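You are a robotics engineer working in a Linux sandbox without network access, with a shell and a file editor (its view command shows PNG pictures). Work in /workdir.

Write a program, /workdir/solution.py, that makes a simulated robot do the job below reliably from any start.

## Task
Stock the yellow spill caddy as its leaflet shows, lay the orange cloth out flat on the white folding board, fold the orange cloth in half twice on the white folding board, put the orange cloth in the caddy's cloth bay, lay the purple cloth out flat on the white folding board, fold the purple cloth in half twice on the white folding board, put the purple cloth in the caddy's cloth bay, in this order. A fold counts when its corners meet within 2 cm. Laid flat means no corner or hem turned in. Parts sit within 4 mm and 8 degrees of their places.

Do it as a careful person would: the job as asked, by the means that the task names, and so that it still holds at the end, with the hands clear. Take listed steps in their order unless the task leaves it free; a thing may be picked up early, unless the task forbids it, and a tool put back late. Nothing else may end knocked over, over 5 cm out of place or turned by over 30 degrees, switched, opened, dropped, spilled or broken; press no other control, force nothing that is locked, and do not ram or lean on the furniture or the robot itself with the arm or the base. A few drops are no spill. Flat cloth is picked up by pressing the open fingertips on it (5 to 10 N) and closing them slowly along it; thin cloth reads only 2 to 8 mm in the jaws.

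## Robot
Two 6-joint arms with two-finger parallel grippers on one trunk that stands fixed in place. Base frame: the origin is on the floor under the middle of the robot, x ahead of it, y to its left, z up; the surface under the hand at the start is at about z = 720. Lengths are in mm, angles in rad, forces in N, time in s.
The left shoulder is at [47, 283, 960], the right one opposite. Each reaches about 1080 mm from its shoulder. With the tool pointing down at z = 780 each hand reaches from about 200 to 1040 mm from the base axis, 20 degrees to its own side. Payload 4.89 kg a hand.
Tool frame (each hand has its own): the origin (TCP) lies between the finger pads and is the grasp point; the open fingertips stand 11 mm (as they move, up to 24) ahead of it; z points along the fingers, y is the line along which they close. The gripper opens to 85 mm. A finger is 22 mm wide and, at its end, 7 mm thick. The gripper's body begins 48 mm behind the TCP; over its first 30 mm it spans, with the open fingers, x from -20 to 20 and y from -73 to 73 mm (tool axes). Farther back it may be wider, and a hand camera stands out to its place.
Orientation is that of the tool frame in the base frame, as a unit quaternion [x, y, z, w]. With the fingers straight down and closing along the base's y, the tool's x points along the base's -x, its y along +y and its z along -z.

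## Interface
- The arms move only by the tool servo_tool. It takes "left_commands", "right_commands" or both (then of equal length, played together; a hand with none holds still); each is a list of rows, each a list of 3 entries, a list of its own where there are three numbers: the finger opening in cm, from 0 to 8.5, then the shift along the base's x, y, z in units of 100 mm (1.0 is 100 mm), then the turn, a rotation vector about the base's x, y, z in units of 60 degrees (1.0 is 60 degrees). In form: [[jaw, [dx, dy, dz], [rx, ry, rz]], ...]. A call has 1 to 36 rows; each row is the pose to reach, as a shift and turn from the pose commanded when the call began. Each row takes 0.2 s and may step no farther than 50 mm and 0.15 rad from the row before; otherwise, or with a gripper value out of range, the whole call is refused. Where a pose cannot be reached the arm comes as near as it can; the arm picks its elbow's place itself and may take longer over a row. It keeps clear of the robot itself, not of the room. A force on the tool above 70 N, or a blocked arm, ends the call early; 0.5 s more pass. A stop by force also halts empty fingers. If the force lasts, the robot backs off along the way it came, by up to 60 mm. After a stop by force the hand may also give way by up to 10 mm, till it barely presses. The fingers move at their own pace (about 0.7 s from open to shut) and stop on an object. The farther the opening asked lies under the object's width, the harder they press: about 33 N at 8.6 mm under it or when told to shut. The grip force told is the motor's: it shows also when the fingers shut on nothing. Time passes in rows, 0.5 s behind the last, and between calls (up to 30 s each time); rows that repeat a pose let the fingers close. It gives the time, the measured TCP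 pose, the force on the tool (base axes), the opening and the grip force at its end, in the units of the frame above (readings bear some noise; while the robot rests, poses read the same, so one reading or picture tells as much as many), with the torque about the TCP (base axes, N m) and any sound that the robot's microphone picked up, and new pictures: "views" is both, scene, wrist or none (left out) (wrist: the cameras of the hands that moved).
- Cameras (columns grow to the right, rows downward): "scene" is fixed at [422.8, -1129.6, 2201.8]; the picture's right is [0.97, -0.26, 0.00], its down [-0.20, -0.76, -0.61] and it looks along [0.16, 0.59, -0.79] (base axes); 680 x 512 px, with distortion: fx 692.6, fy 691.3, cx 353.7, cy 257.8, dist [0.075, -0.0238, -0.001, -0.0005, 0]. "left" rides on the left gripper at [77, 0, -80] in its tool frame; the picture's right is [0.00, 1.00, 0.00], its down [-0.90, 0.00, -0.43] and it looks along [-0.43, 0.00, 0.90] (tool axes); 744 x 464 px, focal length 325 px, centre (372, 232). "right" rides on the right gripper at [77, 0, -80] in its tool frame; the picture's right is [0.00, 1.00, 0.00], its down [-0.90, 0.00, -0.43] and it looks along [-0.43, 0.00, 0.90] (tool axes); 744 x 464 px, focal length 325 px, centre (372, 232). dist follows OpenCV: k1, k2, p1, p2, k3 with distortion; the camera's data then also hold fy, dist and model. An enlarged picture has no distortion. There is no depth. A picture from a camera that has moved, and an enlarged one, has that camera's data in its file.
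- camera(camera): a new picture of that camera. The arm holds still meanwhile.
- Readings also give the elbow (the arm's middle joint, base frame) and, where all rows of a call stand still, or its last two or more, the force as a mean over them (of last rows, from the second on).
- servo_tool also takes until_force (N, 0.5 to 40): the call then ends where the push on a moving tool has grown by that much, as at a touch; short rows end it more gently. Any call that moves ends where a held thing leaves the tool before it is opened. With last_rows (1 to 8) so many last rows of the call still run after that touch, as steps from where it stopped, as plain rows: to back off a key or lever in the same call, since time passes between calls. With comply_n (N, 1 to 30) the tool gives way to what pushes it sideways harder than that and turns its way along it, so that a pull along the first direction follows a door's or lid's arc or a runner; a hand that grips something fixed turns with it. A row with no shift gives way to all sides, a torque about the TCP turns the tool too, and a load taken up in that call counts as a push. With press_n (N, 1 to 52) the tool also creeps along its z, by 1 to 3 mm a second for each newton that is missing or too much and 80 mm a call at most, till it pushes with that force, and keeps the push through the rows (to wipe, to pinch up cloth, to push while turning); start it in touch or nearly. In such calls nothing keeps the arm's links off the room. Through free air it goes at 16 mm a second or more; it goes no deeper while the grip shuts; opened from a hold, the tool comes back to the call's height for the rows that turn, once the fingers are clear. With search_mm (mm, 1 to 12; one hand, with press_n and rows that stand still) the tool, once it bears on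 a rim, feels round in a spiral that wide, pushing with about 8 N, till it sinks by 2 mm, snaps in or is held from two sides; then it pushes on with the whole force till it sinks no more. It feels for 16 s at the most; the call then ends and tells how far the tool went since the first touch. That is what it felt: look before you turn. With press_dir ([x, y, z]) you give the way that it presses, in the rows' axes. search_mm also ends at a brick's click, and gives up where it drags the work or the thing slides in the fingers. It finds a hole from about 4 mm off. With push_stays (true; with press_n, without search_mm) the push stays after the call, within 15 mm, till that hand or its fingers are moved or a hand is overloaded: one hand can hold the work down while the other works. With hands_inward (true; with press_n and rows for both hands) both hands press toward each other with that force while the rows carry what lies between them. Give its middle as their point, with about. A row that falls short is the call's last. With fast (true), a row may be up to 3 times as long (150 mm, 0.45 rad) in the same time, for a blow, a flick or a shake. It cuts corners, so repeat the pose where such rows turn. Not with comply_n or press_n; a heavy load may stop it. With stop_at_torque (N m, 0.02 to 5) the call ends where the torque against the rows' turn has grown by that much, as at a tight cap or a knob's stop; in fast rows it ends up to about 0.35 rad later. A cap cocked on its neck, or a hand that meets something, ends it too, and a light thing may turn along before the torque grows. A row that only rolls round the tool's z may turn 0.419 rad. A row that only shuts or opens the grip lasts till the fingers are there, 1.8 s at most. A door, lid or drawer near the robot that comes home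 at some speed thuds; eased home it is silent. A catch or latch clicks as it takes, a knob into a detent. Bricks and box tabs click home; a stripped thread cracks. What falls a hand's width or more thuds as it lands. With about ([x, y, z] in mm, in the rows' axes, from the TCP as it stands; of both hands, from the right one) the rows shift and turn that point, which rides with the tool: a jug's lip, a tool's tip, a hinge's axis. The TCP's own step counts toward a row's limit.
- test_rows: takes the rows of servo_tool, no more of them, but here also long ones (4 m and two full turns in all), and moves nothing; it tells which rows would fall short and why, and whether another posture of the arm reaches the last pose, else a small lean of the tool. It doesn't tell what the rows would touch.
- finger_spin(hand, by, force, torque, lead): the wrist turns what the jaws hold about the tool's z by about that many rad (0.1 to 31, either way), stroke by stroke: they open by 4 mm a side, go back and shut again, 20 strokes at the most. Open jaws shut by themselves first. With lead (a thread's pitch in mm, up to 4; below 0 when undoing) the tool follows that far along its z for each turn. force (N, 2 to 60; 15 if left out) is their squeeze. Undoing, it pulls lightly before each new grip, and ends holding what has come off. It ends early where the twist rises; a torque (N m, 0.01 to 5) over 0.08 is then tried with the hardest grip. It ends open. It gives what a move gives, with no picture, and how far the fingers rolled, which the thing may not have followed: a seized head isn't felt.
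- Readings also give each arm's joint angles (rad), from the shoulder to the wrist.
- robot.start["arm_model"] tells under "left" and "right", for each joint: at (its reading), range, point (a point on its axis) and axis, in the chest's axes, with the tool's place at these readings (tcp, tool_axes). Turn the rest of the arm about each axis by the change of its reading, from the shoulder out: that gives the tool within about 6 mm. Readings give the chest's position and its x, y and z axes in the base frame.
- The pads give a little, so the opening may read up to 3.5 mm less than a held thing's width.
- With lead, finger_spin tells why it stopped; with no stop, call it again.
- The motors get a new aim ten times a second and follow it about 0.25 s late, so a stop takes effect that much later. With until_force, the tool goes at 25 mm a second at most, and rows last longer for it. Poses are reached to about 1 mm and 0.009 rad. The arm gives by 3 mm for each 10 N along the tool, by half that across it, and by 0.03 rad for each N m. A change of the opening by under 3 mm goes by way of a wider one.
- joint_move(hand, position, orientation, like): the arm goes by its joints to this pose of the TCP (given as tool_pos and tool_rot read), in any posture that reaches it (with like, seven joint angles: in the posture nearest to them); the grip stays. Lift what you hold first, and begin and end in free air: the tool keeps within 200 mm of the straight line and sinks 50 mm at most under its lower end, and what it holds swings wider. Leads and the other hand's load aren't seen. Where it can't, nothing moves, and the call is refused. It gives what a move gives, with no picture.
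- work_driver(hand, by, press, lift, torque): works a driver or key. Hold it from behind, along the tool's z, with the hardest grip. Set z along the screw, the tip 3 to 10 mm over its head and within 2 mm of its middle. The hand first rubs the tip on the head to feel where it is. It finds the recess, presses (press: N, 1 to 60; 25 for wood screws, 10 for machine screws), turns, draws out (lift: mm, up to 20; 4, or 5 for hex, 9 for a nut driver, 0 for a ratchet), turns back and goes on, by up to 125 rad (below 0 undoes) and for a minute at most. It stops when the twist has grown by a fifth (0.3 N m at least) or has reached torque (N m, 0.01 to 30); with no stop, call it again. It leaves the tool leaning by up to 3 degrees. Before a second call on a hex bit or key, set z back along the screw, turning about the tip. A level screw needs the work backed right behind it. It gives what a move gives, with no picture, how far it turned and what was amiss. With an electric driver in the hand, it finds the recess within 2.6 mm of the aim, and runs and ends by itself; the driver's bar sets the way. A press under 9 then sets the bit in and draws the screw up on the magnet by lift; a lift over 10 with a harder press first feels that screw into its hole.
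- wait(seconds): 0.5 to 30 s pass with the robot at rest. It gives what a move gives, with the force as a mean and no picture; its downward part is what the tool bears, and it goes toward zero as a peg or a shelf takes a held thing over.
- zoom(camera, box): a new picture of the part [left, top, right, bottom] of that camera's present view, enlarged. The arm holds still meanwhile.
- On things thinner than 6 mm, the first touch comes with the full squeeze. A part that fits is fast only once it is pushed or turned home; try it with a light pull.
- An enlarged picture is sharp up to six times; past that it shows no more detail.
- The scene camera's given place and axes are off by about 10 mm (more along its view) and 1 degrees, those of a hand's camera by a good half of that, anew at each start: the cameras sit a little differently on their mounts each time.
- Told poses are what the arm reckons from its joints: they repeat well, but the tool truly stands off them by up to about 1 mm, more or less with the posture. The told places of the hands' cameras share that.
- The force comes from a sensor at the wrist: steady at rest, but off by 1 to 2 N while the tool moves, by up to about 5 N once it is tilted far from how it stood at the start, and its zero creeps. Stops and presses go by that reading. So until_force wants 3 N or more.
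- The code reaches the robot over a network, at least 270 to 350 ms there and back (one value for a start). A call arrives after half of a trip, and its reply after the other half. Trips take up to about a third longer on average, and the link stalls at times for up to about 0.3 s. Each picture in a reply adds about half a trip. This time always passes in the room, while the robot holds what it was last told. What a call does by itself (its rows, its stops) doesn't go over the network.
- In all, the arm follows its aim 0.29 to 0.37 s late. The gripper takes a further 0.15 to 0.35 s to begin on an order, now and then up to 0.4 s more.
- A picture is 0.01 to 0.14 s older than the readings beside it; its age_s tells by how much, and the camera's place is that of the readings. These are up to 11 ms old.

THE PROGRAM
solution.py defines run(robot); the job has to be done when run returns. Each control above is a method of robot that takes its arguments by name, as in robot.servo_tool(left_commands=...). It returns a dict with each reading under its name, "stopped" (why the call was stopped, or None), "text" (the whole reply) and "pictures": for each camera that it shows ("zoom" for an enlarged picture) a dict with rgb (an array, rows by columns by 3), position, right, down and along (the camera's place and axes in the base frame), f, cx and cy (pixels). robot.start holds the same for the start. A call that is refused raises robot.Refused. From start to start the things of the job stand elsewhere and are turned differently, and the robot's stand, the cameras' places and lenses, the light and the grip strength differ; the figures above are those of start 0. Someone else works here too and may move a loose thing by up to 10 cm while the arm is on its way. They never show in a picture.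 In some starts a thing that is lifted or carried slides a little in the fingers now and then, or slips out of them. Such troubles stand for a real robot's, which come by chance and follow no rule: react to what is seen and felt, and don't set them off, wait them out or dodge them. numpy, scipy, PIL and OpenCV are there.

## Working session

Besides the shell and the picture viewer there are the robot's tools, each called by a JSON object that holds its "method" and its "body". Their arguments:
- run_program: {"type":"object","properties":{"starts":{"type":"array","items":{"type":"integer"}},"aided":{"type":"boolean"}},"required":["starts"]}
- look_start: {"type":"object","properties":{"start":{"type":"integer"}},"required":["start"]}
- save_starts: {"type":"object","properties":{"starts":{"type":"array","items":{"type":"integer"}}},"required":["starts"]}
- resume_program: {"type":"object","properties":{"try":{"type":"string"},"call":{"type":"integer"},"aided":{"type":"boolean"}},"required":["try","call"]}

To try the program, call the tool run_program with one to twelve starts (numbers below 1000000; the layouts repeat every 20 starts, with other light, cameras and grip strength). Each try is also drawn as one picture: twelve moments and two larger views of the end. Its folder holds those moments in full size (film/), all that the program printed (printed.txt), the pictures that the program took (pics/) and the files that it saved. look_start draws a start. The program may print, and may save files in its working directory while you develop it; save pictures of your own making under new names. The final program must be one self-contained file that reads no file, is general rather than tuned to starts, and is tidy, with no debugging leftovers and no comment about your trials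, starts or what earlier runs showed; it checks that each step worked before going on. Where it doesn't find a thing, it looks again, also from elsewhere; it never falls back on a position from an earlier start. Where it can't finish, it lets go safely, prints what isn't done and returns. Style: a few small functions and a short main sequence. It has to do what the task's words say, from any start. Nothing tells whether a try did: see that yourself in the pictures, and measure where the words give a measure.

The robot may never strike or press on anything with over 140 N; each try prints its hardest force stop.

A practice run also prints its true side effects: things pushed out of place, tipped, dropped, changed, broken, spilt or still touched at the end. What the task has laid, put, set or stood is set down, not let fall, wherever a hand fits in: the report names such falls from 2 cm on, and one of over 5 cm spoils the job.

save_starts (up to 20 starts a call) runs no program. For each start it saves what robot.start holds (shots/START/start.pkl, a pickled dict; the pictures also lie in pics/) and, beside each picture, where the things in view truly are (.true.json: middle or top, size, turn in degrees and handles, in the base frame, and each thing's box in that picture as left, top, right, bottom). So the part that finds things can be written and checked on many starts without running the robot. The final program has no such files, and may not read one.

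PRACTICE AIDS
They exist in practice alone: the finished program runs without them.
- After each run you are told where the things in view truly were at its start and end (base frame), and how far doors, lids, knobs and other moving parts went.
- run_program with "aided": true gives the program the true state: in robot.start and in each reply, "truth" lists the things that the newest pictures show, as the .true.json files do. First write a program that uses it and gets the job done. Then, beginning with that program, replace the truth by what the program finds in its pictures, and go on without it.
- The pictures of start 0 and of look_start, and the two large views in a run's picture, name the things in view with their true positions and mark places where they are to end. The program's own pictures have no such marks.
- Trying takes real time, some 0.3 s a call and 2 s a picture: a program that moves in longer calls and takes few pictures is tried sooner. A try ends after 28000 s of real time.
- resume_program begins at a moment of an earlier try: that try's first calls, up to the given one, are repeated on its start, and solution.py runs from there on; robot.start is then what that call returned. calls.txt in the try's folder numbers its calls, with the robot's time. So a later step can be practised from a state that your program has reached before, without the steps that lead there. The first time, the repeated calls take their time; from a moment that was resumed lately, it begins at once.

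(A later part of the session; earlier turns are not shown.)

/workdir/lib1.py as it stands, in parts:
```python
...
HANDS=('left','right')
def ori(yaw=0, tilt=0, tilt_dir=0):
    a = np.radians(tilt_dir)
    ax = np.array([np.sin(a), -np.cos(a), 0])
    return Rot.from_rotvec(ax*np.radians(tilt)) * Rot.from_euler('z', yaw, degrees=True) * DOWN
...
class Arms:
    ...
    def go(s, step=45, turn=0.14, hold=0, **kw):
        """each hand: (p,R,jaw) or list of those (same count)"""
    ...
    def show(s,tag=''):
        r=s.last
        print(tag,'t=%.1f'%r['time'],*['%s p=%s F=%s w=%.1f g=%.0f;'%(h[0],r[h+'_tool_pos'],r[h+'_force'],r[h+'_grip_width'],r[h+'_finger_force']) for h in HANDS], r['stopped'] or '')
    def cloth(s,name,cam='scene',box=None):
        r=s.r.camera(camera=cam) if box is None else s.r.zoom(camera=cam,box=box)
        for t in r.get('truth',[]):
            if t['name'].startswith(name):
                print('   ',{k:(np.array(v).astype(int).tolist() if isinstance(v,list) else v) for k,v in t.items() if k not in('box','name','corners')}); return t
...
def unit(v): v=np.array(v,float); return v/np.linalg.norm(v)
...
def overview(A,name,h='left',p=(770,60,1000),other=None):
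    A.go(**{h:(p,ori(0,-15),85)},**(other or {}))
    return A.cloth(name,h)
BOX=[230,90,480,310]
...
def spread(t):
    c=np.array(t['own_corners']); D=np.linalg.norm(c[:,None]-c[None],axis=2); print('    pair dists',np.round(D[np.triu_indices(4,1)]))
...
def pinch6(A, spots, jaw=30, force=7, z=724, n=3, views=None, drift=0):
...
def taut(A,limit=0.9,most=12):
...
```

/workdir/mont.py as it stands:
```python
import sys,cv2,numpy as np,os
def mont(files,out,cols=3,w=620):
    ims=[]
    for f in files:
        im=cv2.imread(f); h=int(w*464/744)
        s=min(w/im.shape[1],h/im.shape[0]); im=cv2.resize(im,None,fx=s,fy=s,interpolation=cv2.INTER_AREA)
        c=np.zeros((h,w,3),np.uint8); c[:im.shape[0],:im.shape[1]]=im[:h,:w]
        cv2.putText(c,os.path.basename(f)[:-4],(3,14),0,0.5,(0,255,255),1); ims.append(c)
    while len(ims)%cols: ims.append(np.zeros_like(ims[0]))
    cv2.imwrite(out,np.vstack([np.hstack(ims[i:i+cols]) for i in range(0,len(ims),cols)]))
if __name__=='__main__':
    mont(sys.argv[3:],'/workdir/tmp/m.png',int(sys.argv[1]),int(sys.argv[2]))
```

View /workdir/tmp/m.png

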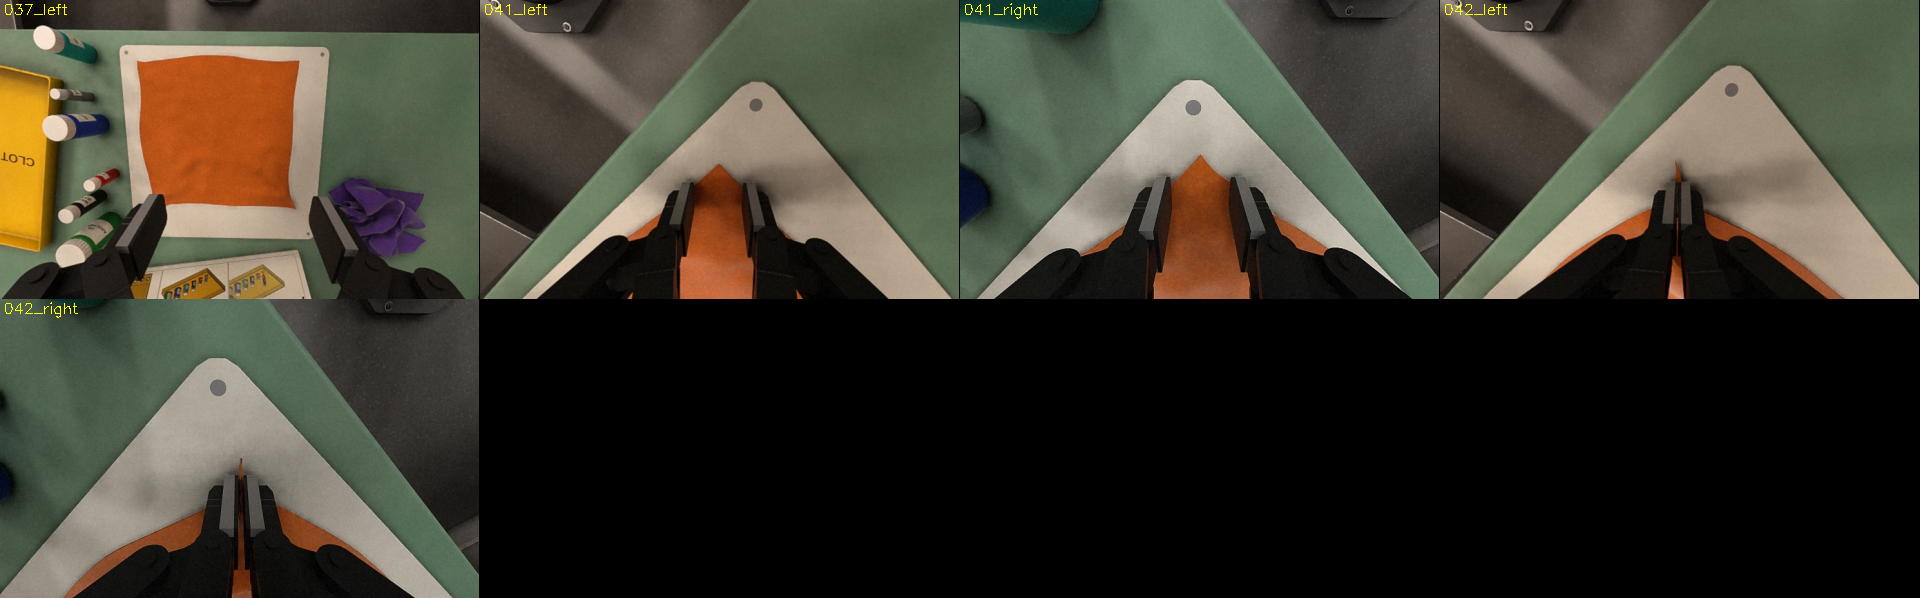

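```bash
cd /workdir; ls; ls runs; cat lib1.py; echo ------; diff lib1.py solution.py; cat last.sh
```

```text
last.sh
lib0.py
lib1.py
mont.py
pics
runs
shots
solution.py
start0
tmp
002_start1
003_start0
004_start0
005_start0
006_start0
007_start0
008_start0
009_start0
010_start0
011_start0
012_start0
013_start0
014_start0
015_start0
016_start0
017_start0
018_start0
019_start0
import numpy as np, cv2, time
from scipy.spatial.transform import Rotation as Rot
DOWN = Rot.from_quat([0, 1, 0, 0])
HANDS=('left','right')
def ori(yaw=0, tilt=0, tilt_dir=0):
    a = np.radians(tilt_dir)
    ax = np.array([np.sin(a), -np.cos(a), 0])
    return Rot.from_rotvec(ax*np.radians(tilt)) * Rot.from_euler('z', yaw, degrees=True) * DOWN
def tip_len(jaw): return float(np.interp(jaw,[0,10,25,40,60,72,85],[23.7,24,23.7,22.3,18.5,15.2,10.7]))
def ceil(x): return max(1,int(np.ceil(x-1e-9)))
class Arms:
    def __init__(s, robot):
        s.r = robot; s.note(robot.start)
        s.jaw = {h: min(85,robot.start[h+'_grip_width']) for h in HANDS}
        for h in HANDS:
            if robot.start[h+'_finger_force']>8: s.jaw[h]=0
    def note(s,r):
        s.last=r
        s.pos = {h: np.array(r[h+'_tool_pos']) for h in HANDS}
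        s.rot = {h: Rot.from_quat(r[h+'_tool_rot']) for h in HANDS}
        if 'reach' in r['text'] or 'clear' in r['text']: print('  !',[l for l in r['text'].split('\n') if 'reach' in l or 'clear' in l])
        return r
    def play(s, paths, **kw):
        """paths: hand -> list of (p,R,jaw)"""
        n=len(next(iter(paths.values())))
        for a in range(0,n,36):
            cmd={h+'_commands':[[j/10,((p-s.pos[h])/100).tolist(),((R*s.rot[h].inv()).as_rotvec()/np.radians(60)).tolist()] for p,R,j in P[a:a+36]] for h,P in paths.items()}
            r=s.note(s.r.servo_tool(**cmd,**kw))
            for h,P in paths.items(): s.jaw[h]=P[a:a+36][-1][2]
            if r['stopped']:
                if 'until_force' not in kw: print('  stopped',r['stopped'])
                break
        return r
    def go(s, step=45, turn=0.14, hold=0, **kw):
        """each hand: (p,R,jaw) or list of those (same count)"""
        goals = {h: kw.pop(h) for h in HANDS if h in kw}
        goals = {h: g if isinstance(g,list) else [g] for h,g in goals.items()}
        cur={h:(s.pos[h],s.rot[h],s.jaw[h]) for h in goals}; paths={h:[] for h in goals}
        for k in range(len(next(iter(goals.values())))):
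            G={}; n=1
            for h in goals:
                p,R,j=goals[h][k]; p0,R0,j0=cur[h]
                G[h]=(p0 if p is None else np.array(p,float),R0 if R is None else R,j0 if j is None else j)
                n=max(n,ceil(np.linalg.norm(G[h][0]-p0)/step),ceil((G[h][1]*R0.inv()).magnitude()/turn))
            for h in goals:
                p,R,j=G[h]; p0,R0,j0=cur[h]; w=(R*R0.inv()).as_rotvec()
                paths[h]+=[(p0+(p-p0)*i/n,Rot.from_rotvec(w*i/n)*R0,j) for i in range(1,n+1)]
            cur=G
        for h in goals: paths[h]+=[cur[h]]*hold
        return s.play(paths,**kw)
    def jaws(s, hands, to, rate=4, pre=0, post=0, **kw):
        n=max(ceil(abs(to-s.jaw[h])/rate) for h in hands)
        return s.play({h:[(s.pos[h],s.rot[h],s.jaw[h])]*pre+[(s.pos[h],s.rot[h],s.jaw[h]+(to-s.jaw[h])*min(i,n)/n) for i in range(1,n+1+post)] for h in hands},**kw)
    def show(s,tag=''):
        r=s.last
        print(tag,'t=%.1f'%r['time'],*['%s p=%s F=%s w=%.1f g=%.0f;'%(h[0],r[h+'_tool_pos'],r[h+'_force'],r[h+'_grip_width'],r[h+'_finger_force']) for h in HANDS], r['stopped'] or '')
    def cloth(s,name,cam='scene',box=None):
        r=s.r.camera(camera=cam) if box is None else s.r.zoom(camera=cam,box=box)
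        for t in r.get('truth',[]):
            if t['name'].startswith(name):
                print('   ',{k:(np.array(v).astype(int).tolist() if isinstance(v,list) else v) for k,v in t.items() if k not in('box','name','corners')}); return t
def tcp(tip,R,jaw):
    return np.array(tip,float)-R.apply([0,0,tip_len(jaw)])
BASE={'left':np.array([60,420.]),'right':np.array([60,-420.])}
def ang(v): return np.degrees(np.arctan2(v[1],v[0]))
def unit(v): v=np.array(v,float); return v/np.linalg.norm(v)
def dirv(a): return np.array([np.cos(np.radians(a)),np.sin(np.radians(a))])
def wrap(a,m=360): return (a+m/2)%m-m/2
def pinch(A, spots, jaw=34, force=7, z=724, rate=4, views=None):
    """spots: hand -> (xy, R)"""
    A.go(**{h:[(tcp([*g,800],R,jaw),R,jaw),(tcp([*g,z+3],R,jaw),R,jaw)] for h,(g,R) in spots.items()},step=35)
    A.jaws(list(spots),0,rate=rate,pre=6,post=3,press_n=force,**({'views':views} if views else {})); A.show('pinch')
def overview(A,name,h='left',p=(770,60,1000),other=None):
    A.go(**{h:(p,ori(0,-15),85)},**(other or {}))
    return A.cloth(name,h)
BOX=[230,90,480,310]
def low_tcp(tip,R,jaw):
    """TCP that puts the middle of the fingertips over tip[:2] and their lowest edge at tip[2]"""
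    p=tcp(tip,R,jaw); M=R.as_matrix()
    return p+[0,0,abs(M[2,0])*9+abs(M[2,1])*(jaw/2+5)]
def pinch2(A, spots, jaw=24, force=7, z=724, n=3, views=None):
    A.go(**{h:[(low_tcp([*g,780],R,jaw),R,jaw),(low_tcp([*g,z+1],R,jaw),R,jaw)] for h,(g,R) in spots.items()},step=35)
    A.jaws(list(spots),jaw,pre=2,press_n=force,**({'views':views} if views else {})); A.show('press')
    A.jaws(list(spots),0,rate=jaw/n+.01,post=1,press_n=force,**({'views':views} if views else {})); A.show('pinch')
def pinch3(A, spots, jaw=26, force=7, z=724, n=4, views=None):
    V={'views':views} if views else {}
    A.go(**{h:[(low_tcp([*g,780],R,jaw),R,jaw),(low_tcp([*g,z+1],R,jaw),R,jaw)] for h,(g,R) in spots.items()},step=35)
    A.jaws(list(spots),jaw,pre=2,press_n=force,**V); A.show('press')
    A.play({h:[(A.pos[h]+[0,0,0.05*(i%2)],A.rot[h],jaw*(1-min(i,n)/n)) for i in range(1,n+4)] for h in spots},**V); A.show('pinch')
def edge_grasp(A, spots, jaw=32, force=7, z=724, n=4, film=None):
    """spots: hand -> (xy of inner finger's face, outward dir, R)"""
    A.go(**{h:[(low_tcp([*(g+o*jaw/2),780],R,jaw),R,jaw),(low_tcp([*(g+o*jaw/2),z+1],R,jaw),R,jaw)] for h,(g,o,R) in spots.items()},step=35)
    A.jaws(list(spots),jaw,pre=2,press_n=force); A.show('press')
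    if film:
        for i in range(1,n+1):
            A.play({h:[(A.pos[h]+[*(-o*jaw/2/n),0],A.rot[h],jaw*(1-i/n))]*2 for h,(g,o,R) in spots.items()}); A.show('pinch')
            A.r.zoom(camera=film,box=[272,240,472,400])
    else:
        A.play({h:[(A.pos[h]+[*(-o*jaw/2*min(i,n)/n),0],A.rot[h],jaw*(1-min(i,n)/n)) for i in range(1,n+3)] for h,(g,o,R) in spots.items()}); A.show('pinch')
def pinch4(A, spots, jaw=40, force=7, z=724, n=3, views=None):
    V={'views':views} if views else {}
    A.go(**{h:[(low_tcp([*g,780],R,jaw),R,jaw),(low_tcp([*g,z+1],R,jaw),R,jaw)] for h,(g,R) in spots.items()},step=35)
    A.jaws(list(spots),jaw,pre=2,press_n=force); A.show('press')
    dz=tip_len(0)-tip_len(jaw)
    A.play({h:[(A.pos[h]+[0,0,tip_len(jaw*(1-i/n))-tip_len(jaw)],A.rot[h],jaw*(1-i/n)) for i in range(1,n+1)]+[(A.pos[h]+[0,0,dz],A.rot[h],0)]*2 for h in spots},**V); A.show('pinch')
    A.go(**{h:(A.pos[h]+[0,0,15],None,None) for h in spots}); A.show('up')
def pinch5(A, spots, jaw=40, force=7, z=724, n=3, views=None, again=True):
    V={'views':views} if views else {}
    A.go(**{h:[(low_tcp([*g,780],R,jaw),R,jaw),(low_tcp([*g,z+1],R,jaw),R,jaw)] for h,(g,R) in spots.items()},step=35)
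    A.jaws(list(spots),jaw,pre=2,press_n=force); A.show('press')
    dz=tip_len(0)-tip_len(jaw)
    A.play({h:[(A.pos[h]+[0,0,tip_len(jaw*(1-i/n))-tip_len(jaw)],A.rot[h],jaw*(1-i/n)) for i in range(1,n+1)] for h in spots},**V); A.show('pinch')
    weak=[h for h in spots if A.last[h+'_finger_force']<25]
    if again and weak:
        A.play({h:[(A.pos[h],A.rot[h],A.last[h+'_grip_width']+2),(A.pos[h],A.rot[h],0)] for h in weak}); A.show('again')
    A.go(**{h:(A.pos[h]+[0,0,15],None,None) for h in spots}); A.show('up')
def spread(t):
    c=np.array(t['own_corners']); D=np.linalg.norm(c[:,None]-c[None],axis=2); print('    pair dists',np.round(D[np.triu_indices(4,1)]))
def stretch(h,p,R):
    z=R.apply([0,0,1]); W=np.array(p)-242*z; v=W[:2]-BASE[h]; s=1 if h=='right' else -1
    a=np.arctan2(v[1],v[0])-s*np.arcsin(134/np.linalg.norm(v))
    r=np.array([np.cos(a),np.sin(a),0]); n=np.array([-r[1],r[0],0])
    a2=unit(np.cross(z,n)); a2*=np.sign(a2@r)
    w=W-100*a2
    return np.hypot((w[:2]-BASE[h])@r[:2],w[2]-960)
def lean(h,tips,yaw,direction,least=0):
    for t in range(least,50,2):
        R=ori(yaw,t,direction)
        if all(stretch(h,tcp(p,R,0),R)<805 for p in tips): return R,t
    raise Exception('no reach')
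def pinch6(A, spots, jaw=30, force=7, z=724, n=3, views=None, drift=0):
    V={'views':views} if views else {}
    A.go(**{h:[(low_tcp([*g,780],R,jaw),R,jaw),(low_tcp([*g,z+1],R,jaw),R,jaw)] for h,(g,R) in spots.items()},step=35)
    A.jaws(list(spots),jaw,pre=2,press_n=force,**V); A.show('press')
    mid=np.mean([g for g,R in spots.values()],axis=0)
    D={h:unit(mid-g)*drift if drift else np.zeros(2) for h,(g,R) in spots.items()}
    A.play({h:[(A.pos[h]+[*(D[h]*min(1,i/n)),tip_len(jaw*max(0,1-i/n))-tip_len(jaw)],A.rot[h],jaw*max(0,1-i/n)) for i in range(1,n+2)] for h in spots},**V); A.show('pinch')
    weak=[h for h in spots if A.last[h+'_finger_force']<25]
    if weak:
        A.play({h:[(A.pos[h],A.rot[h],A.last[h+'_grip_width']+2),(A.pos[h],A.rot[h],0)] for h in weak}); A.show('again')
    A.go(**{h:(A.pos[h]+[0,0,15],None,None) for h in spots}); A.show('up')
    assert all(A.last[h+'_grip_width']>0.5 for h in spots)
def taut(A,limit=0.9,most=12):
    for i in range(most):
        e=unit(A.pos['left']-A.pos['right'])
        f=(np.array(A.last['right_force'])-A.last['left_force'])@e/2
        print('   sep %.1f tension %.1f'%(np.linalg.norm(A.pos['left']-A.pos['right']),f))
        if f>limit: break
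        A.go(left=(A.pos['left']+e*2.5,None,None),right=(A.pos['right']-e*2.5,None,None),hold=2)
    return np.linalg.norm(A.pos['left']-A.pos['right'])/2
------
150a151,171
> def run(robot):
>     A = Arms(robot)
>     t0=time.time()
>     FL,NL,NR,FR=np.array([[899, 169], [628, 159], [631, -120], [906, -102]],float)
>     k=15
>     g={'left':NL+[k,-k],'right':NR+[k,k]}
>     R={'left':ori(-45),'right':ori(45)}; S={'left':1,'right':-1}
>     A.go(**{h:([*g[h],860],R[h],30) for h in HANDS})
>     pinch6(A,{h:(g[h],R[h]) for h in HANDS},jaw=30,n=3,drift=11,views='wrist')
>     w=taut(A)-2
>     def both(pts,**kw): return A.go(**{h:[([x,30+S[h]*w,747+z],None,None) for x,z in pts] for h in HANDS},**kw)
>     both([(680,100),(740,290),(620,290)],step=30,hold=3); A.show('hang'); A.cloth('orange',box=BOX)
>     both([(640,255),(720,185),(800,130),(780,100),(740,65)],step=18,views='wrist'); A.show('half')
>     t=A.cloth('orange','left'); c=np.array(t['own_corners'])[:,:2]
>     mid=(c[0]+c[3])/2; e=unit(c[0]-c[3]); n=np.array([e[1],-e[0]])
>     T={h:mid+S[h]*w*e+n*k for h in HANDS}; print(T)
>     A.go(**{h:[([*(T[h]+n*8),747+20],None,None),([*T[h],747+7],None,None)] for h in HANDS},step=15,views='wrist'); A.show('laid')
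>     A.go(**{h:(A.pos[h]+[0,0,1],None,34) for h in HANDS},hold=3,views='wrist'); A.show('open')
>     A.go(**{h:(A.pos[h]+[0,0,60],None,None) for h in HANDS},step=25)
>     t=overview(A,'orange',p=(740,30,930),other={'right':([650,-350,1000],ori(0),85)}); spread(t)
>     print(time.time()-t0)
#!/bin/bash
# usage: last.sh [cols] [width]
d=$(ls -d /workdir/runs/* | tail -1); echo $d; cat $d/printed.txt | cut -c1-330
python3 /workdir/mont.py ${1:-3} ${2:-520} $(ls $d/pics/*.png | grep -v 000_)
```

View /workdir/start0/pics/000_scene.png

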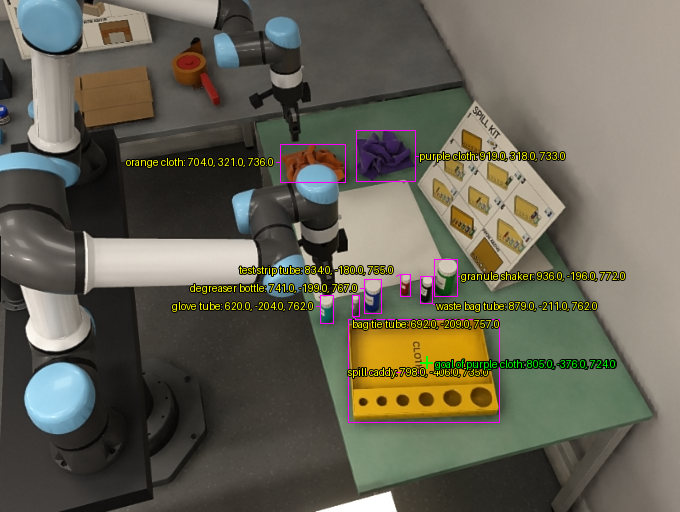

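```bash
cd /workdir; cat runs/014_start0/printed.txt | cut -c1-420 | tail -20; cat lib1.py > solution.py; cat >> solution.py <<'EOF'
def run(robot):
    A = Arms(robot)
    t0=time.time()
    FL,NL,NR,FR=np.array([[899, 169], [628, 159], [631, -120], [906, -102]],float)
    k=22
    g={'left':NL+[k,-k],'right':NR+[k,k]}
    R={'left':ori(-45),'right':ori(45)}; S={'left':1,'right':-1}
    A.go(**{h:([*g[h],860],R[h],36) for h in HANDS})
    pinch6(A,{h:(g[h],R[h]) for h in HANDS},jaw=36,n=5,views='wrist')
    w=taut(A)-2
    def both(pts,**kw): return A.go(**{h:[([x,30+S[h]*w,747+z],None,None) for x,z in pts] for h in HANDS},**kw)
    both([(680,100),(740,290),(620,290)],step=30,hold=3); A.show('hang'); A.cloth('orange',box=BOX)
    both([(640,255),(720,185),(800,130),(780,100),(740,65)],step=18,views='wrist'); A.show('half')
    t=A.cloth('orange','left'); c=np.array(t['own_corners'])[:,:2]
    mid=(c[0]+c[3])/2; e=unit(c[0]-c[3]); n=np.array([e[1],-e[0]])
    T={h:mid+S[h]*w*e+n*k for h in HANDS}; print(T)
    A.go(**{h:[([*(T[h]+n*8),747+20],None,None),([*T[h],747+7],None,None)] for h in HANDS},step=15,views='wrist'); A.show('laid')
    A.go(**{h:(A.pos[h]+[0,0,1],None,34) for h in HANDS},hold=3,views='wrist'); A.show('open')
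    A.go(**{h:(A.pos[h]+[0,0,60],None,None) for h in HANDS},step=25)
    t=overview(A,'orange',p=(740,30,930),other={'right':([650,-350,1000],ori(0),85)}); spread(t)
    print(time.time()-t0)
EOF
```

```text
press t=82.9 l p=[763.7, 141.7, 746.4] F=[-2.1, -0.1, 7.7] w=40.8 g=2; r p=[768.6, -95.9, 746.8] F=[-1.3, -0.8, 8.0] w=40.8 g=2; 
pinch t=90.5 l p=[764.2, 141.4, 748.3] F=[0.9, -0.3, 8.3] w=3.2 g=5; r p=[769.0, -96.1, 748.6] F=[-1.2, -1.0, 7.3] w=2.7 g=4; 
up t=92.1 l p=[763.1, 141.7, 758.4] F=[0.0, -0.4, -0.5] w=2.7 g=4; r p=[768.6, -96.2, 759.1] F=[-0.5, -0.2, -0.3] w=2.4 g=3; 
    {'centre': [765, 19, 823], 'top_z': 896.0, 'own_corners': [[760, 169, 759], [759, 158, 758], [754, -118, 761], [768, -109, 757]], 'lies_open': 0.1}
laid t=101.0 l p=[850.5, 141.7, 753.9] F=[0.1, -0.6, 0.2] w=2.7 g=4; r p=[850.3, -97.0, 754.8] F=[-0.4, -0.6, -0.4] w=2.7 g=4; 
open t=103.2 l p=[850.1, 141.7, 755.1] F=[-0.2, -0.4, -0.1] w=30.0 g=0; r p=[850.0, -96.9, 755.3] F=[-0.2, -0.4, 0.1] w=29.7 g=0; 
    {'centre': [793, 19, 726], 'top_z': 739.0, 'own_corners': [[730, 169, 727], [727, 160, 729], [729, -120, 728], [728, -108, 724]], 'lies_open': 0.53}
95.00084567070007
```

{"method": "resume_program", "body": {"try": "runs/008_start0", "call": 23, "aided": true}}

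```text
start 0: the program crashed; ended at 94 s after 6 calls; force stops 0; side effects: sk orange is still touched; picture: runs/020_start0/film.png
truly, at the start (base frame, mm): spill caddy middle [798.0, -406.0, 735.0], turned -102.0 degrees; granule shaker middle [936.0, -196.0, 772.0], turned -97.0 degrees; degreaser bottle middle [741.0, -199.0, 767.0], turned -84.0 degrees; glove tube middle [620.0, -204.0, 762.0], turned -105.0 degrees; waste bag tube middle [879.0, -211.0, 762.0], turned -90.0 degrees; test strip tube middle [834.0, -180.0, 755.0], turned -93.0 degrees; bag tie tube middle [692.0, -209.0, 757.0], turned -108.0 degrees; orange cloth middle [704.0, 321.0, 736.0], its own corners [[745.0, 402.0, 721.0], [621.0, 398.0, 721.0], [648.0, 230.0, 724.0], [787.0, 245.0, 747.0]], 34% lying open; white folding board top [785.0, 30.0, 723.0], turned -90.0 degrees; caddy's cloth bay top [805.0, -376.0, 724.0], turned -102.0 degrees; purple cloth middle [919.0, 318.0, 733.0], its own corners [[958.0, 425.0, 732.0], [866.0, 414.0, 721.0], [864.0, 229.0, 721.0], [1009.0, 255.0, 721.0]], 34% lying open
truly, at the end (base frame, mm): spill caddy middle [798.0, -406.0, 735.0], turned -102.0 degrees; granule shaker middle [936.0, -196.0, 772.0], turned -97.0 degrees; degreaser bottle middle [741.0, -199.0, 767.0], turned -84.0 degrees; glove tube middle [620.0, -204.0, 762.0], turned -105.0 degrees; waste bag tube middle [879.0, -211.0, 762.0], turned -90.0 degrees; test strip tube middle [834.0, -180.0, 755.0], turned -93.0 degrees; bag tie tube middle [692.0, -209.0, 757.0], turned -108.0 degrees; orange cloth middle [756.0, 21.0, 726.0], its own corners [[892.0, 172.0, 724.0], [618.0, 154.0, 724.0], [630.0, -117.0, 738.0], [895.0, -105.0, 724.0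]], 94% lying open; white folding board top [785.0, 30.0, 723.0], turned -90.0 degrees; caddy's cloth bay top [805.0, -376.0, 724.0], turned -102.0 degrees; purple cloth middle [919.0, 318.0, 733.0], its own corners [[958.0, 425.0, 732.0], [866.0, 414.0, 721.0], [864.0, 229.0, 721.0], [1009.0, 255.0, 721.0]], 34% lying open
press t=81.7 l p=[649.6, 135.8, 747.0] F=[0.6, 0.1, 8.5] w=36.5 g=0; r p=[653.3, -96.6, 747.5] F=[-0.7, -1.2, 7.2] w=36.7 g=0; 
pinch t=89.9 l p=[650.0, 135.1, 748.1] F=[0.0, -1.8, 7.0] w=0.0 g=9; r p=[653.5, -95.6, 748.7] F=[-0.1, 1.7, 6.5] w=1.9 g=28; 
again t=92.9 l p=[649.8, 135.1, 748.4] F=[-0.3, -0.3, 2.1] w=0.0 g=26; r p=[653.6, -95.7, 748.7] F=[-0.5, 1.1, 6.9] w=1.9 g=28; 
up t=94.1 l p=[649.4, 136.2, 758.5] F=[0.0, -0.4, -0.4] w=0.0 g=26; r p=[653.0, -96.7, 760.9] F=[-0.4, 0.0, -0.4] w=1.9 g=27; 
Traceback (most recent call last):
  File "solution.py", line 159, in run
    pinch6(A,{h:(g[h],R[h]) for h in HANDS},jaw=36,n=5,views='wrist')
    ~~~~~~^^^^^^^^^^^^^^^^^^^^^^^^^^^^^^^^^^^^^^^^^^^^^^^^^^^^^^^^^^^
  File "solution.py", line 142, in pinch6
    assert all(A.last[h+'_grip_width']>0.5 for h in spots)
           ~~~^^^^^^^^^^^^^^^^^^^^^^^^^^^^^^^^^^^^^^^^^^^^
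AssertionError
```

```bash
cd /workdir; ./last.sh 2 740 >/dev/null; ls runs/020_start0/pics; cat runs/020_start0/calls.txt | tail -8 | cut -c1-300
```

```text
037_left.json
037_left.png
041_left.json
041_left.png
041_right.json
041_right.png
042_left.json
042_left.png
042_right.json
042_right.png
22 73.5 s servo_tool
23 73.9 s camera
24 77.4 s servo_tool
25 80.1 s servo_tool
26 81.7 s servo_tool
27 89.9 s servo_tool
28 92.9 s servo_tool
29 94.1 s servo_tool
```

View /workdir/tmp/m.png

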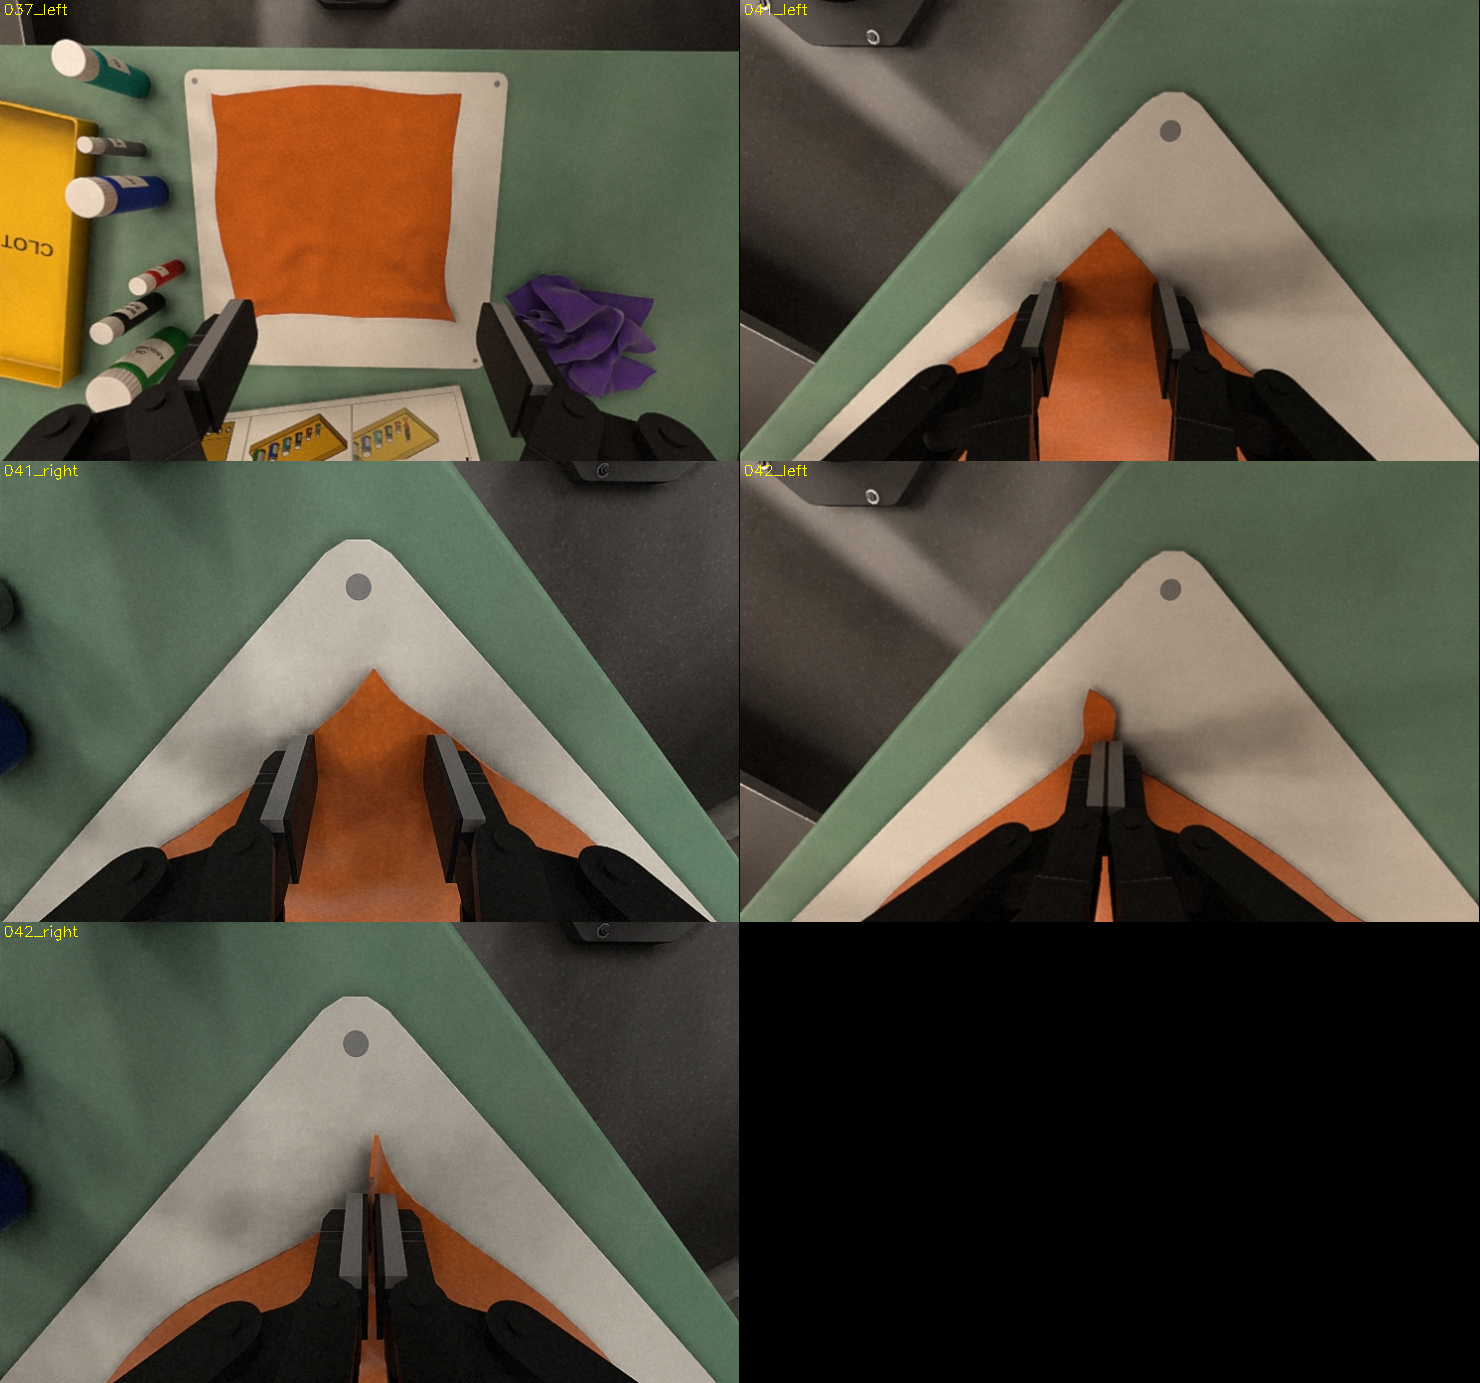

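```bash
cd /workdir; for r in 007 009 015 016 017; do echo == $r; cat runs/${r}_start0/printed.txt | cut -c1-260; done
```

```text
== 007
70.83867767571002 -19.161322324289983
pinch t=44.0 l p=[730.9, 194.1, 748.1] F=[0.9, -0.6, 6.9] w=2.7 g=12; r p=[839.8, -31.0, 748.9] F=[-0.5, 1.0, 6.8] w=1.6 g=33; 
125.55087954439013
up t=46.4 l p=[728.8, 194.3, 845.4] F=[0.3, -0.4, -0.7] w=2.7 g=12; r p=[838.7, -33.1, 845.4] F=[-0.3, 0.2, -0.7] w=1.1 g=32; 
hang t=50.4 l p=[759.2, 156.2, 1080.3] F=[0.1, -0.2, -0.4] w=2.4 g=12; r p=[759.7, -95.3, 1079.2] F=[-0.2, -0.1, -0.5] w=0.8 g=33; 
    {'centre': [741, 26, 950], 'top_z': 1065.0, 'own_corners': [[774, 170, 1059], [729, 173, 834], [742, -101, 811], [781, -88, 1040]], 'lies_open': 0.15}
hang t=52.5 l p=[760.7, 160.3, 1080.1] F=[-0.2, -1.3, -0.6] w=2.4 g=12; r p=[760.5, -100.7, 1080.6] F=[0.0, 1.5, -0.1] w=0.8 g=33; 
hang t=54.1 l p=[759.8, 163.8, 1080.0] F=[-0.1, -5.8, -0.5] w=2.7 g=12; r p=[760.0, -104.2, 1080.8] F=[-0.2, 5.4, 0.0] w=0.8 g=33; 
    {'centre': [739, 26, 955], 'top_z': 1064.0, 'own_corners': [[774, 177, 1059], [729, 170, 835], [739, -100, 816], [782, -95, 1042]], 'lies_open': 0.15}
106.51738929748535
== 009
pinch t=106.0 l p=[884.1, 152.0, 747.9] F=[1.4, -0.4, 6.4] w=3.5 g=6; r p=[891.0, -88.1, 748.7] F=[1.3, 0.1, 8.0] w=0.3 g=33; 
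laid t=111.0 l p=[642.2, 144.3, 750.4] F=[0.0, -1.0, 1.8] w=3.5 g=7; r p=[645.7, -105.1, 750.7] F=[-0.8, 0.8, 4.9] w=0.3 g=32; 
open t=113.8 l p=[641.9, 144.4, 750.4] F=[0.1, -0.2, 0.1] w=40.5 g=0; r p=[645.4, -104.9, 749.7] F=[0.1, -0.6, 1.1] w=40.5 g=0; 
    {'centre': [686, 21, 727], 'top_z': 740.0, 'own_corners': [[656, 161, 724], [635, 157, 724], [657, -113, 724], [685, -97, 729]], 'lies_open': 0.45}
119.76278805732727
== 015
press t=113.5 l p=[795.7, 23.7, 745.3] F=[-1.4, 0.3, 7.7] w=50.5 g=1; r p=[650.3, -350.4, 1000.0] F=[-0.1, -0.4, -0.1] w=84.8 g=0; 
pinch t=118.0 l p=[795.3, 22.8, 748.9] F=[0.9, -1.4, 7.2] w=8.9 g=31; r p=[650.3, -350.4, 999.9] F=[0.0, -0.7, 0.0] w=84.8 g=0; 
up t=119.4 l p=[795.2, 23.9, 760.1] F=[0.0, -0.2, -0.3] w=8.1 g=28; r p=[650.5, -350.4, 999.8] F=[-0.2, -0.8, 0.0] w=84.8 g=0; 
    {'centre': [792, 26, 827], 'top_z': 902.0, 'own_corners': [[737, 59, 742], [740, 59, 774], [749, -9, 760], [742, 26, 752]], 'lies_open': 0.12}
laid t=128.0 l p=[795.4, -60.8, 757.0] F=[0.1, -0.1, 1.5] w=3.2 g=12; r p=[650.5, -350.5, 999.8] F=[-0.3, -0.1, 0.2] w=84.8 g=0; 
open t=130.0 l p=[795.3, -60.9, 756.8] F=[-0.3, -0.2, -0.3] w=30.0 g=0; r p=[650.4, -350.2, 999.9] F=[-0.2, 0.0, -0.1] w=84.8 g=0; 
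    {'centre': [790, -13, 733], 'top_z': 757.0, 'own_corners': [[730, 77, 727], [729, 51, 725], [717, 37, 724], [749, 56, 724]], 'lies_open': 0.26}
80.8111960887909
== 016
  ! ['left hand out of reach, approached as far as the arm can: row 4 (row 4: joint 3 at its end (1 is at the shoulder); short by 20.0 mm and 0.035 rad)']
press t=84.5 l p=[886.9, 33.3, 746.5] F=[0.2, -0.2, 8.1] w=40.8 g=1; r p=[638.0, 20.2, 747.2] F=[-0.8, -1.0, 7.0] w=40.0 g=1; 
pinch t=92.0 l p=[886.9, 32.6, 748.1] F=[-0.2, -1.0, 8.8] w=3.5 g=5; r p=[638.2, 20.5, 748.6] F=[0.7, -1.0, 7.2] w=2.7 g=6; 
again t=94.2 l p=[887.0, 32.5, 748.3] F=[0.3, 0.0, 2.1] w=2.4 g=33; r p=[638.3, 20.5, 748.8] F=[-0.1, 0.2, 2.3] w=2.4 g=33; 
up t=95.4 l p=[886.0, 33.4, 757.6] F=[0.2, -0.2, -0.1] w=2.4 g=33; r p=[637.4, 19.8, 760.1] F=[0.1, -0.3, -0.6] w=2.4 g=33; 
  ! ['left hand out of reach, approached as far as the arm can: row 8 (row 8: joint 3 at its end (1 is at the shoulder); short by 9.0 mm and 0.0 rad)']
laid t=98.0 l p=[884.8, 34.2, 888.0] F=[0.1, -0.4, -0.7] w=2.4 g=33; r p=[637.3, 19.9, 897.1] F=[-0.2, -0.2, -0.7] w=2.4 g=33; 
open t=100.2 l p=[884.9, 34.3, 889.2] F=[0.1, -0.1, -0.4] w=30.5 g=0; r p=[637.3, 19.6, 897.9] F=[-0.1, -0.4, -0.1] w=30.5 g=0; 
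  ! ['left hand out of reach, approached as far as the arm can: row 2 (row 2: joint 3 at its end (1 is at the shoulder); short by 21.0 mm and 0.0 rad)']
    {'centre': [773, 48, 735], 'top_z': 768.0, 'own_corners': [[911, 16, 727], [638, 28, 724], [639, 14, 728], [900, 19, 733]], 'lies_open': 0.28}
    pair dists [273. 272.  13.  15. 262. 261.]
0 every row is in reach
8 every row is in reach
15 every row is in reach
71.60222887992859
== 017
10
press t=84.3 l p=[883.7, 31.8, 747.7] F=[-2.0, 0.2, 7.2] w=40.8 g=1; r p=[637.4, 20.5, 747.0] F=[-0.8, -0.7, 6.6] w=40.0 g=0; 
pinch t=91.9 l p=[883.7, 32.5, 749.5] F=[-0.7, 0.8, 7.4] w=3.2 g=5; r p=[637.9, 20.8, 748.7] F=[-0.9, -0.1, 6.1] w=2.4 g=33; 
again t=94.2 l p=[883.5, 32.5, 749.7] F=[-0.5, 0.1, 2.3] w=2.4 g=33; r p=[637.9, 20.8, 748.7] F=[-1.0, -0.5, 6.6] w=2.4 g=32; 
up t=95.5 l p=[883.4, 32.5, 759.5] F=[-0.5, -0.3, 0.3] w=2.4 g=33; r p=[637.9, 20.5, 760.2] F=[-0.2, -0.1, -0.4] w=2.4 g=33; 
laid t=101.5 l p=[882.1, 138.9, 754.8] F=[0.0, -0.6, 1.1] w=2.4 g=33; r p=[637.3, 124.4, 754.3] F=[-0.5, -1.3, 1.3] w=2.4 g=33; 
open t=103.7 l p=[882.1, 138.4, 755.9] F=[-0.2, -0.1, 0.5] w=30.5 g=0; r p=[637.2, 124.2, 754.6] F=[0.2, -0.9, 0.1] w=30.5 g=0; 
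    {'centre': [762, 74, 726], 'top_z': 738.0, 'own_corners': [[917, 33, 729], [640, 2, 724], [623, -1, 726], [900, 5, 724]], 'lies_open': 0.56}
    pair dists [279. 296.  33.  17. 260. 277.]
79.55468893051147
```

```bash
cd /workdir; cat lib1.py > solution.py; cat >> solution.py <<'EOF'
def run(robot):
    A = Arms(robot)
    t0=time.time()
    FL,NL,NR,FR=np.array([[899, 169], [628, 159], [631, -120], [906, -102]],float)
    kx,ky=12,24
    g={'left':NL+[kx,-ky],'right':NR+[kx,ky]}
    R={'left':ori(0),'right':ori(0)}; S={'left':1,'right':-1}
    A.go(**{h:([*g[h],860],R[h],34) for h in HANDS})
    pinch6(A,{h:(g[h],R[h]) for h in HANDS},jaw=34,n=4,views='wrist')
    w=taut(A)-2
    def both(pts,**kw): return A.go(**{h:[([x,30+S[h]*w,747+z],None,None) for x,z in pts] for h in HANDS},**kw)
    both([(680,100),(740,290),(640,290)],step=30,hold=3); A.show('hang'); A.cloth('orange',box=BOX)
    both([(660,255),(740,185),(820,130),(800,100),(750,65)],step=18,views='wrist'); A.show('half')
    t=A.cloth('orange','left'); c=np.array(t['own_corners'])[:,:2]
    mid=(c[0]+c[3])/2; e=unit(c[0]-c[3]); n=np.array([e[1],-e[0]])
    T={h:mid+S[h]*w*e+n*kx for h in HANDS}; print(T)
    A.go(**{h:[([*(T[h]+n*8),747+20],None,None),([*T[h],747+7],None,None)] for h in HANDS},step=15,views='wrist'); A.show('laid')
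    A.go(**{h:(A.pos[h]+[0,0,1],None,40) for h in HANDS},hold=3,views='wrist'); A.show('open')
    A.go(**{h:(A.pos[h]+[0,0,60],None,None) for h in HANDS},step=25)
    t=overview(A,'orange',p=(740,30,930),other={'right':([650,-350,1000],ori(0),85)}); spread(t)
    print(time.time()-t0)
EOF
```

```text
(no output)
```

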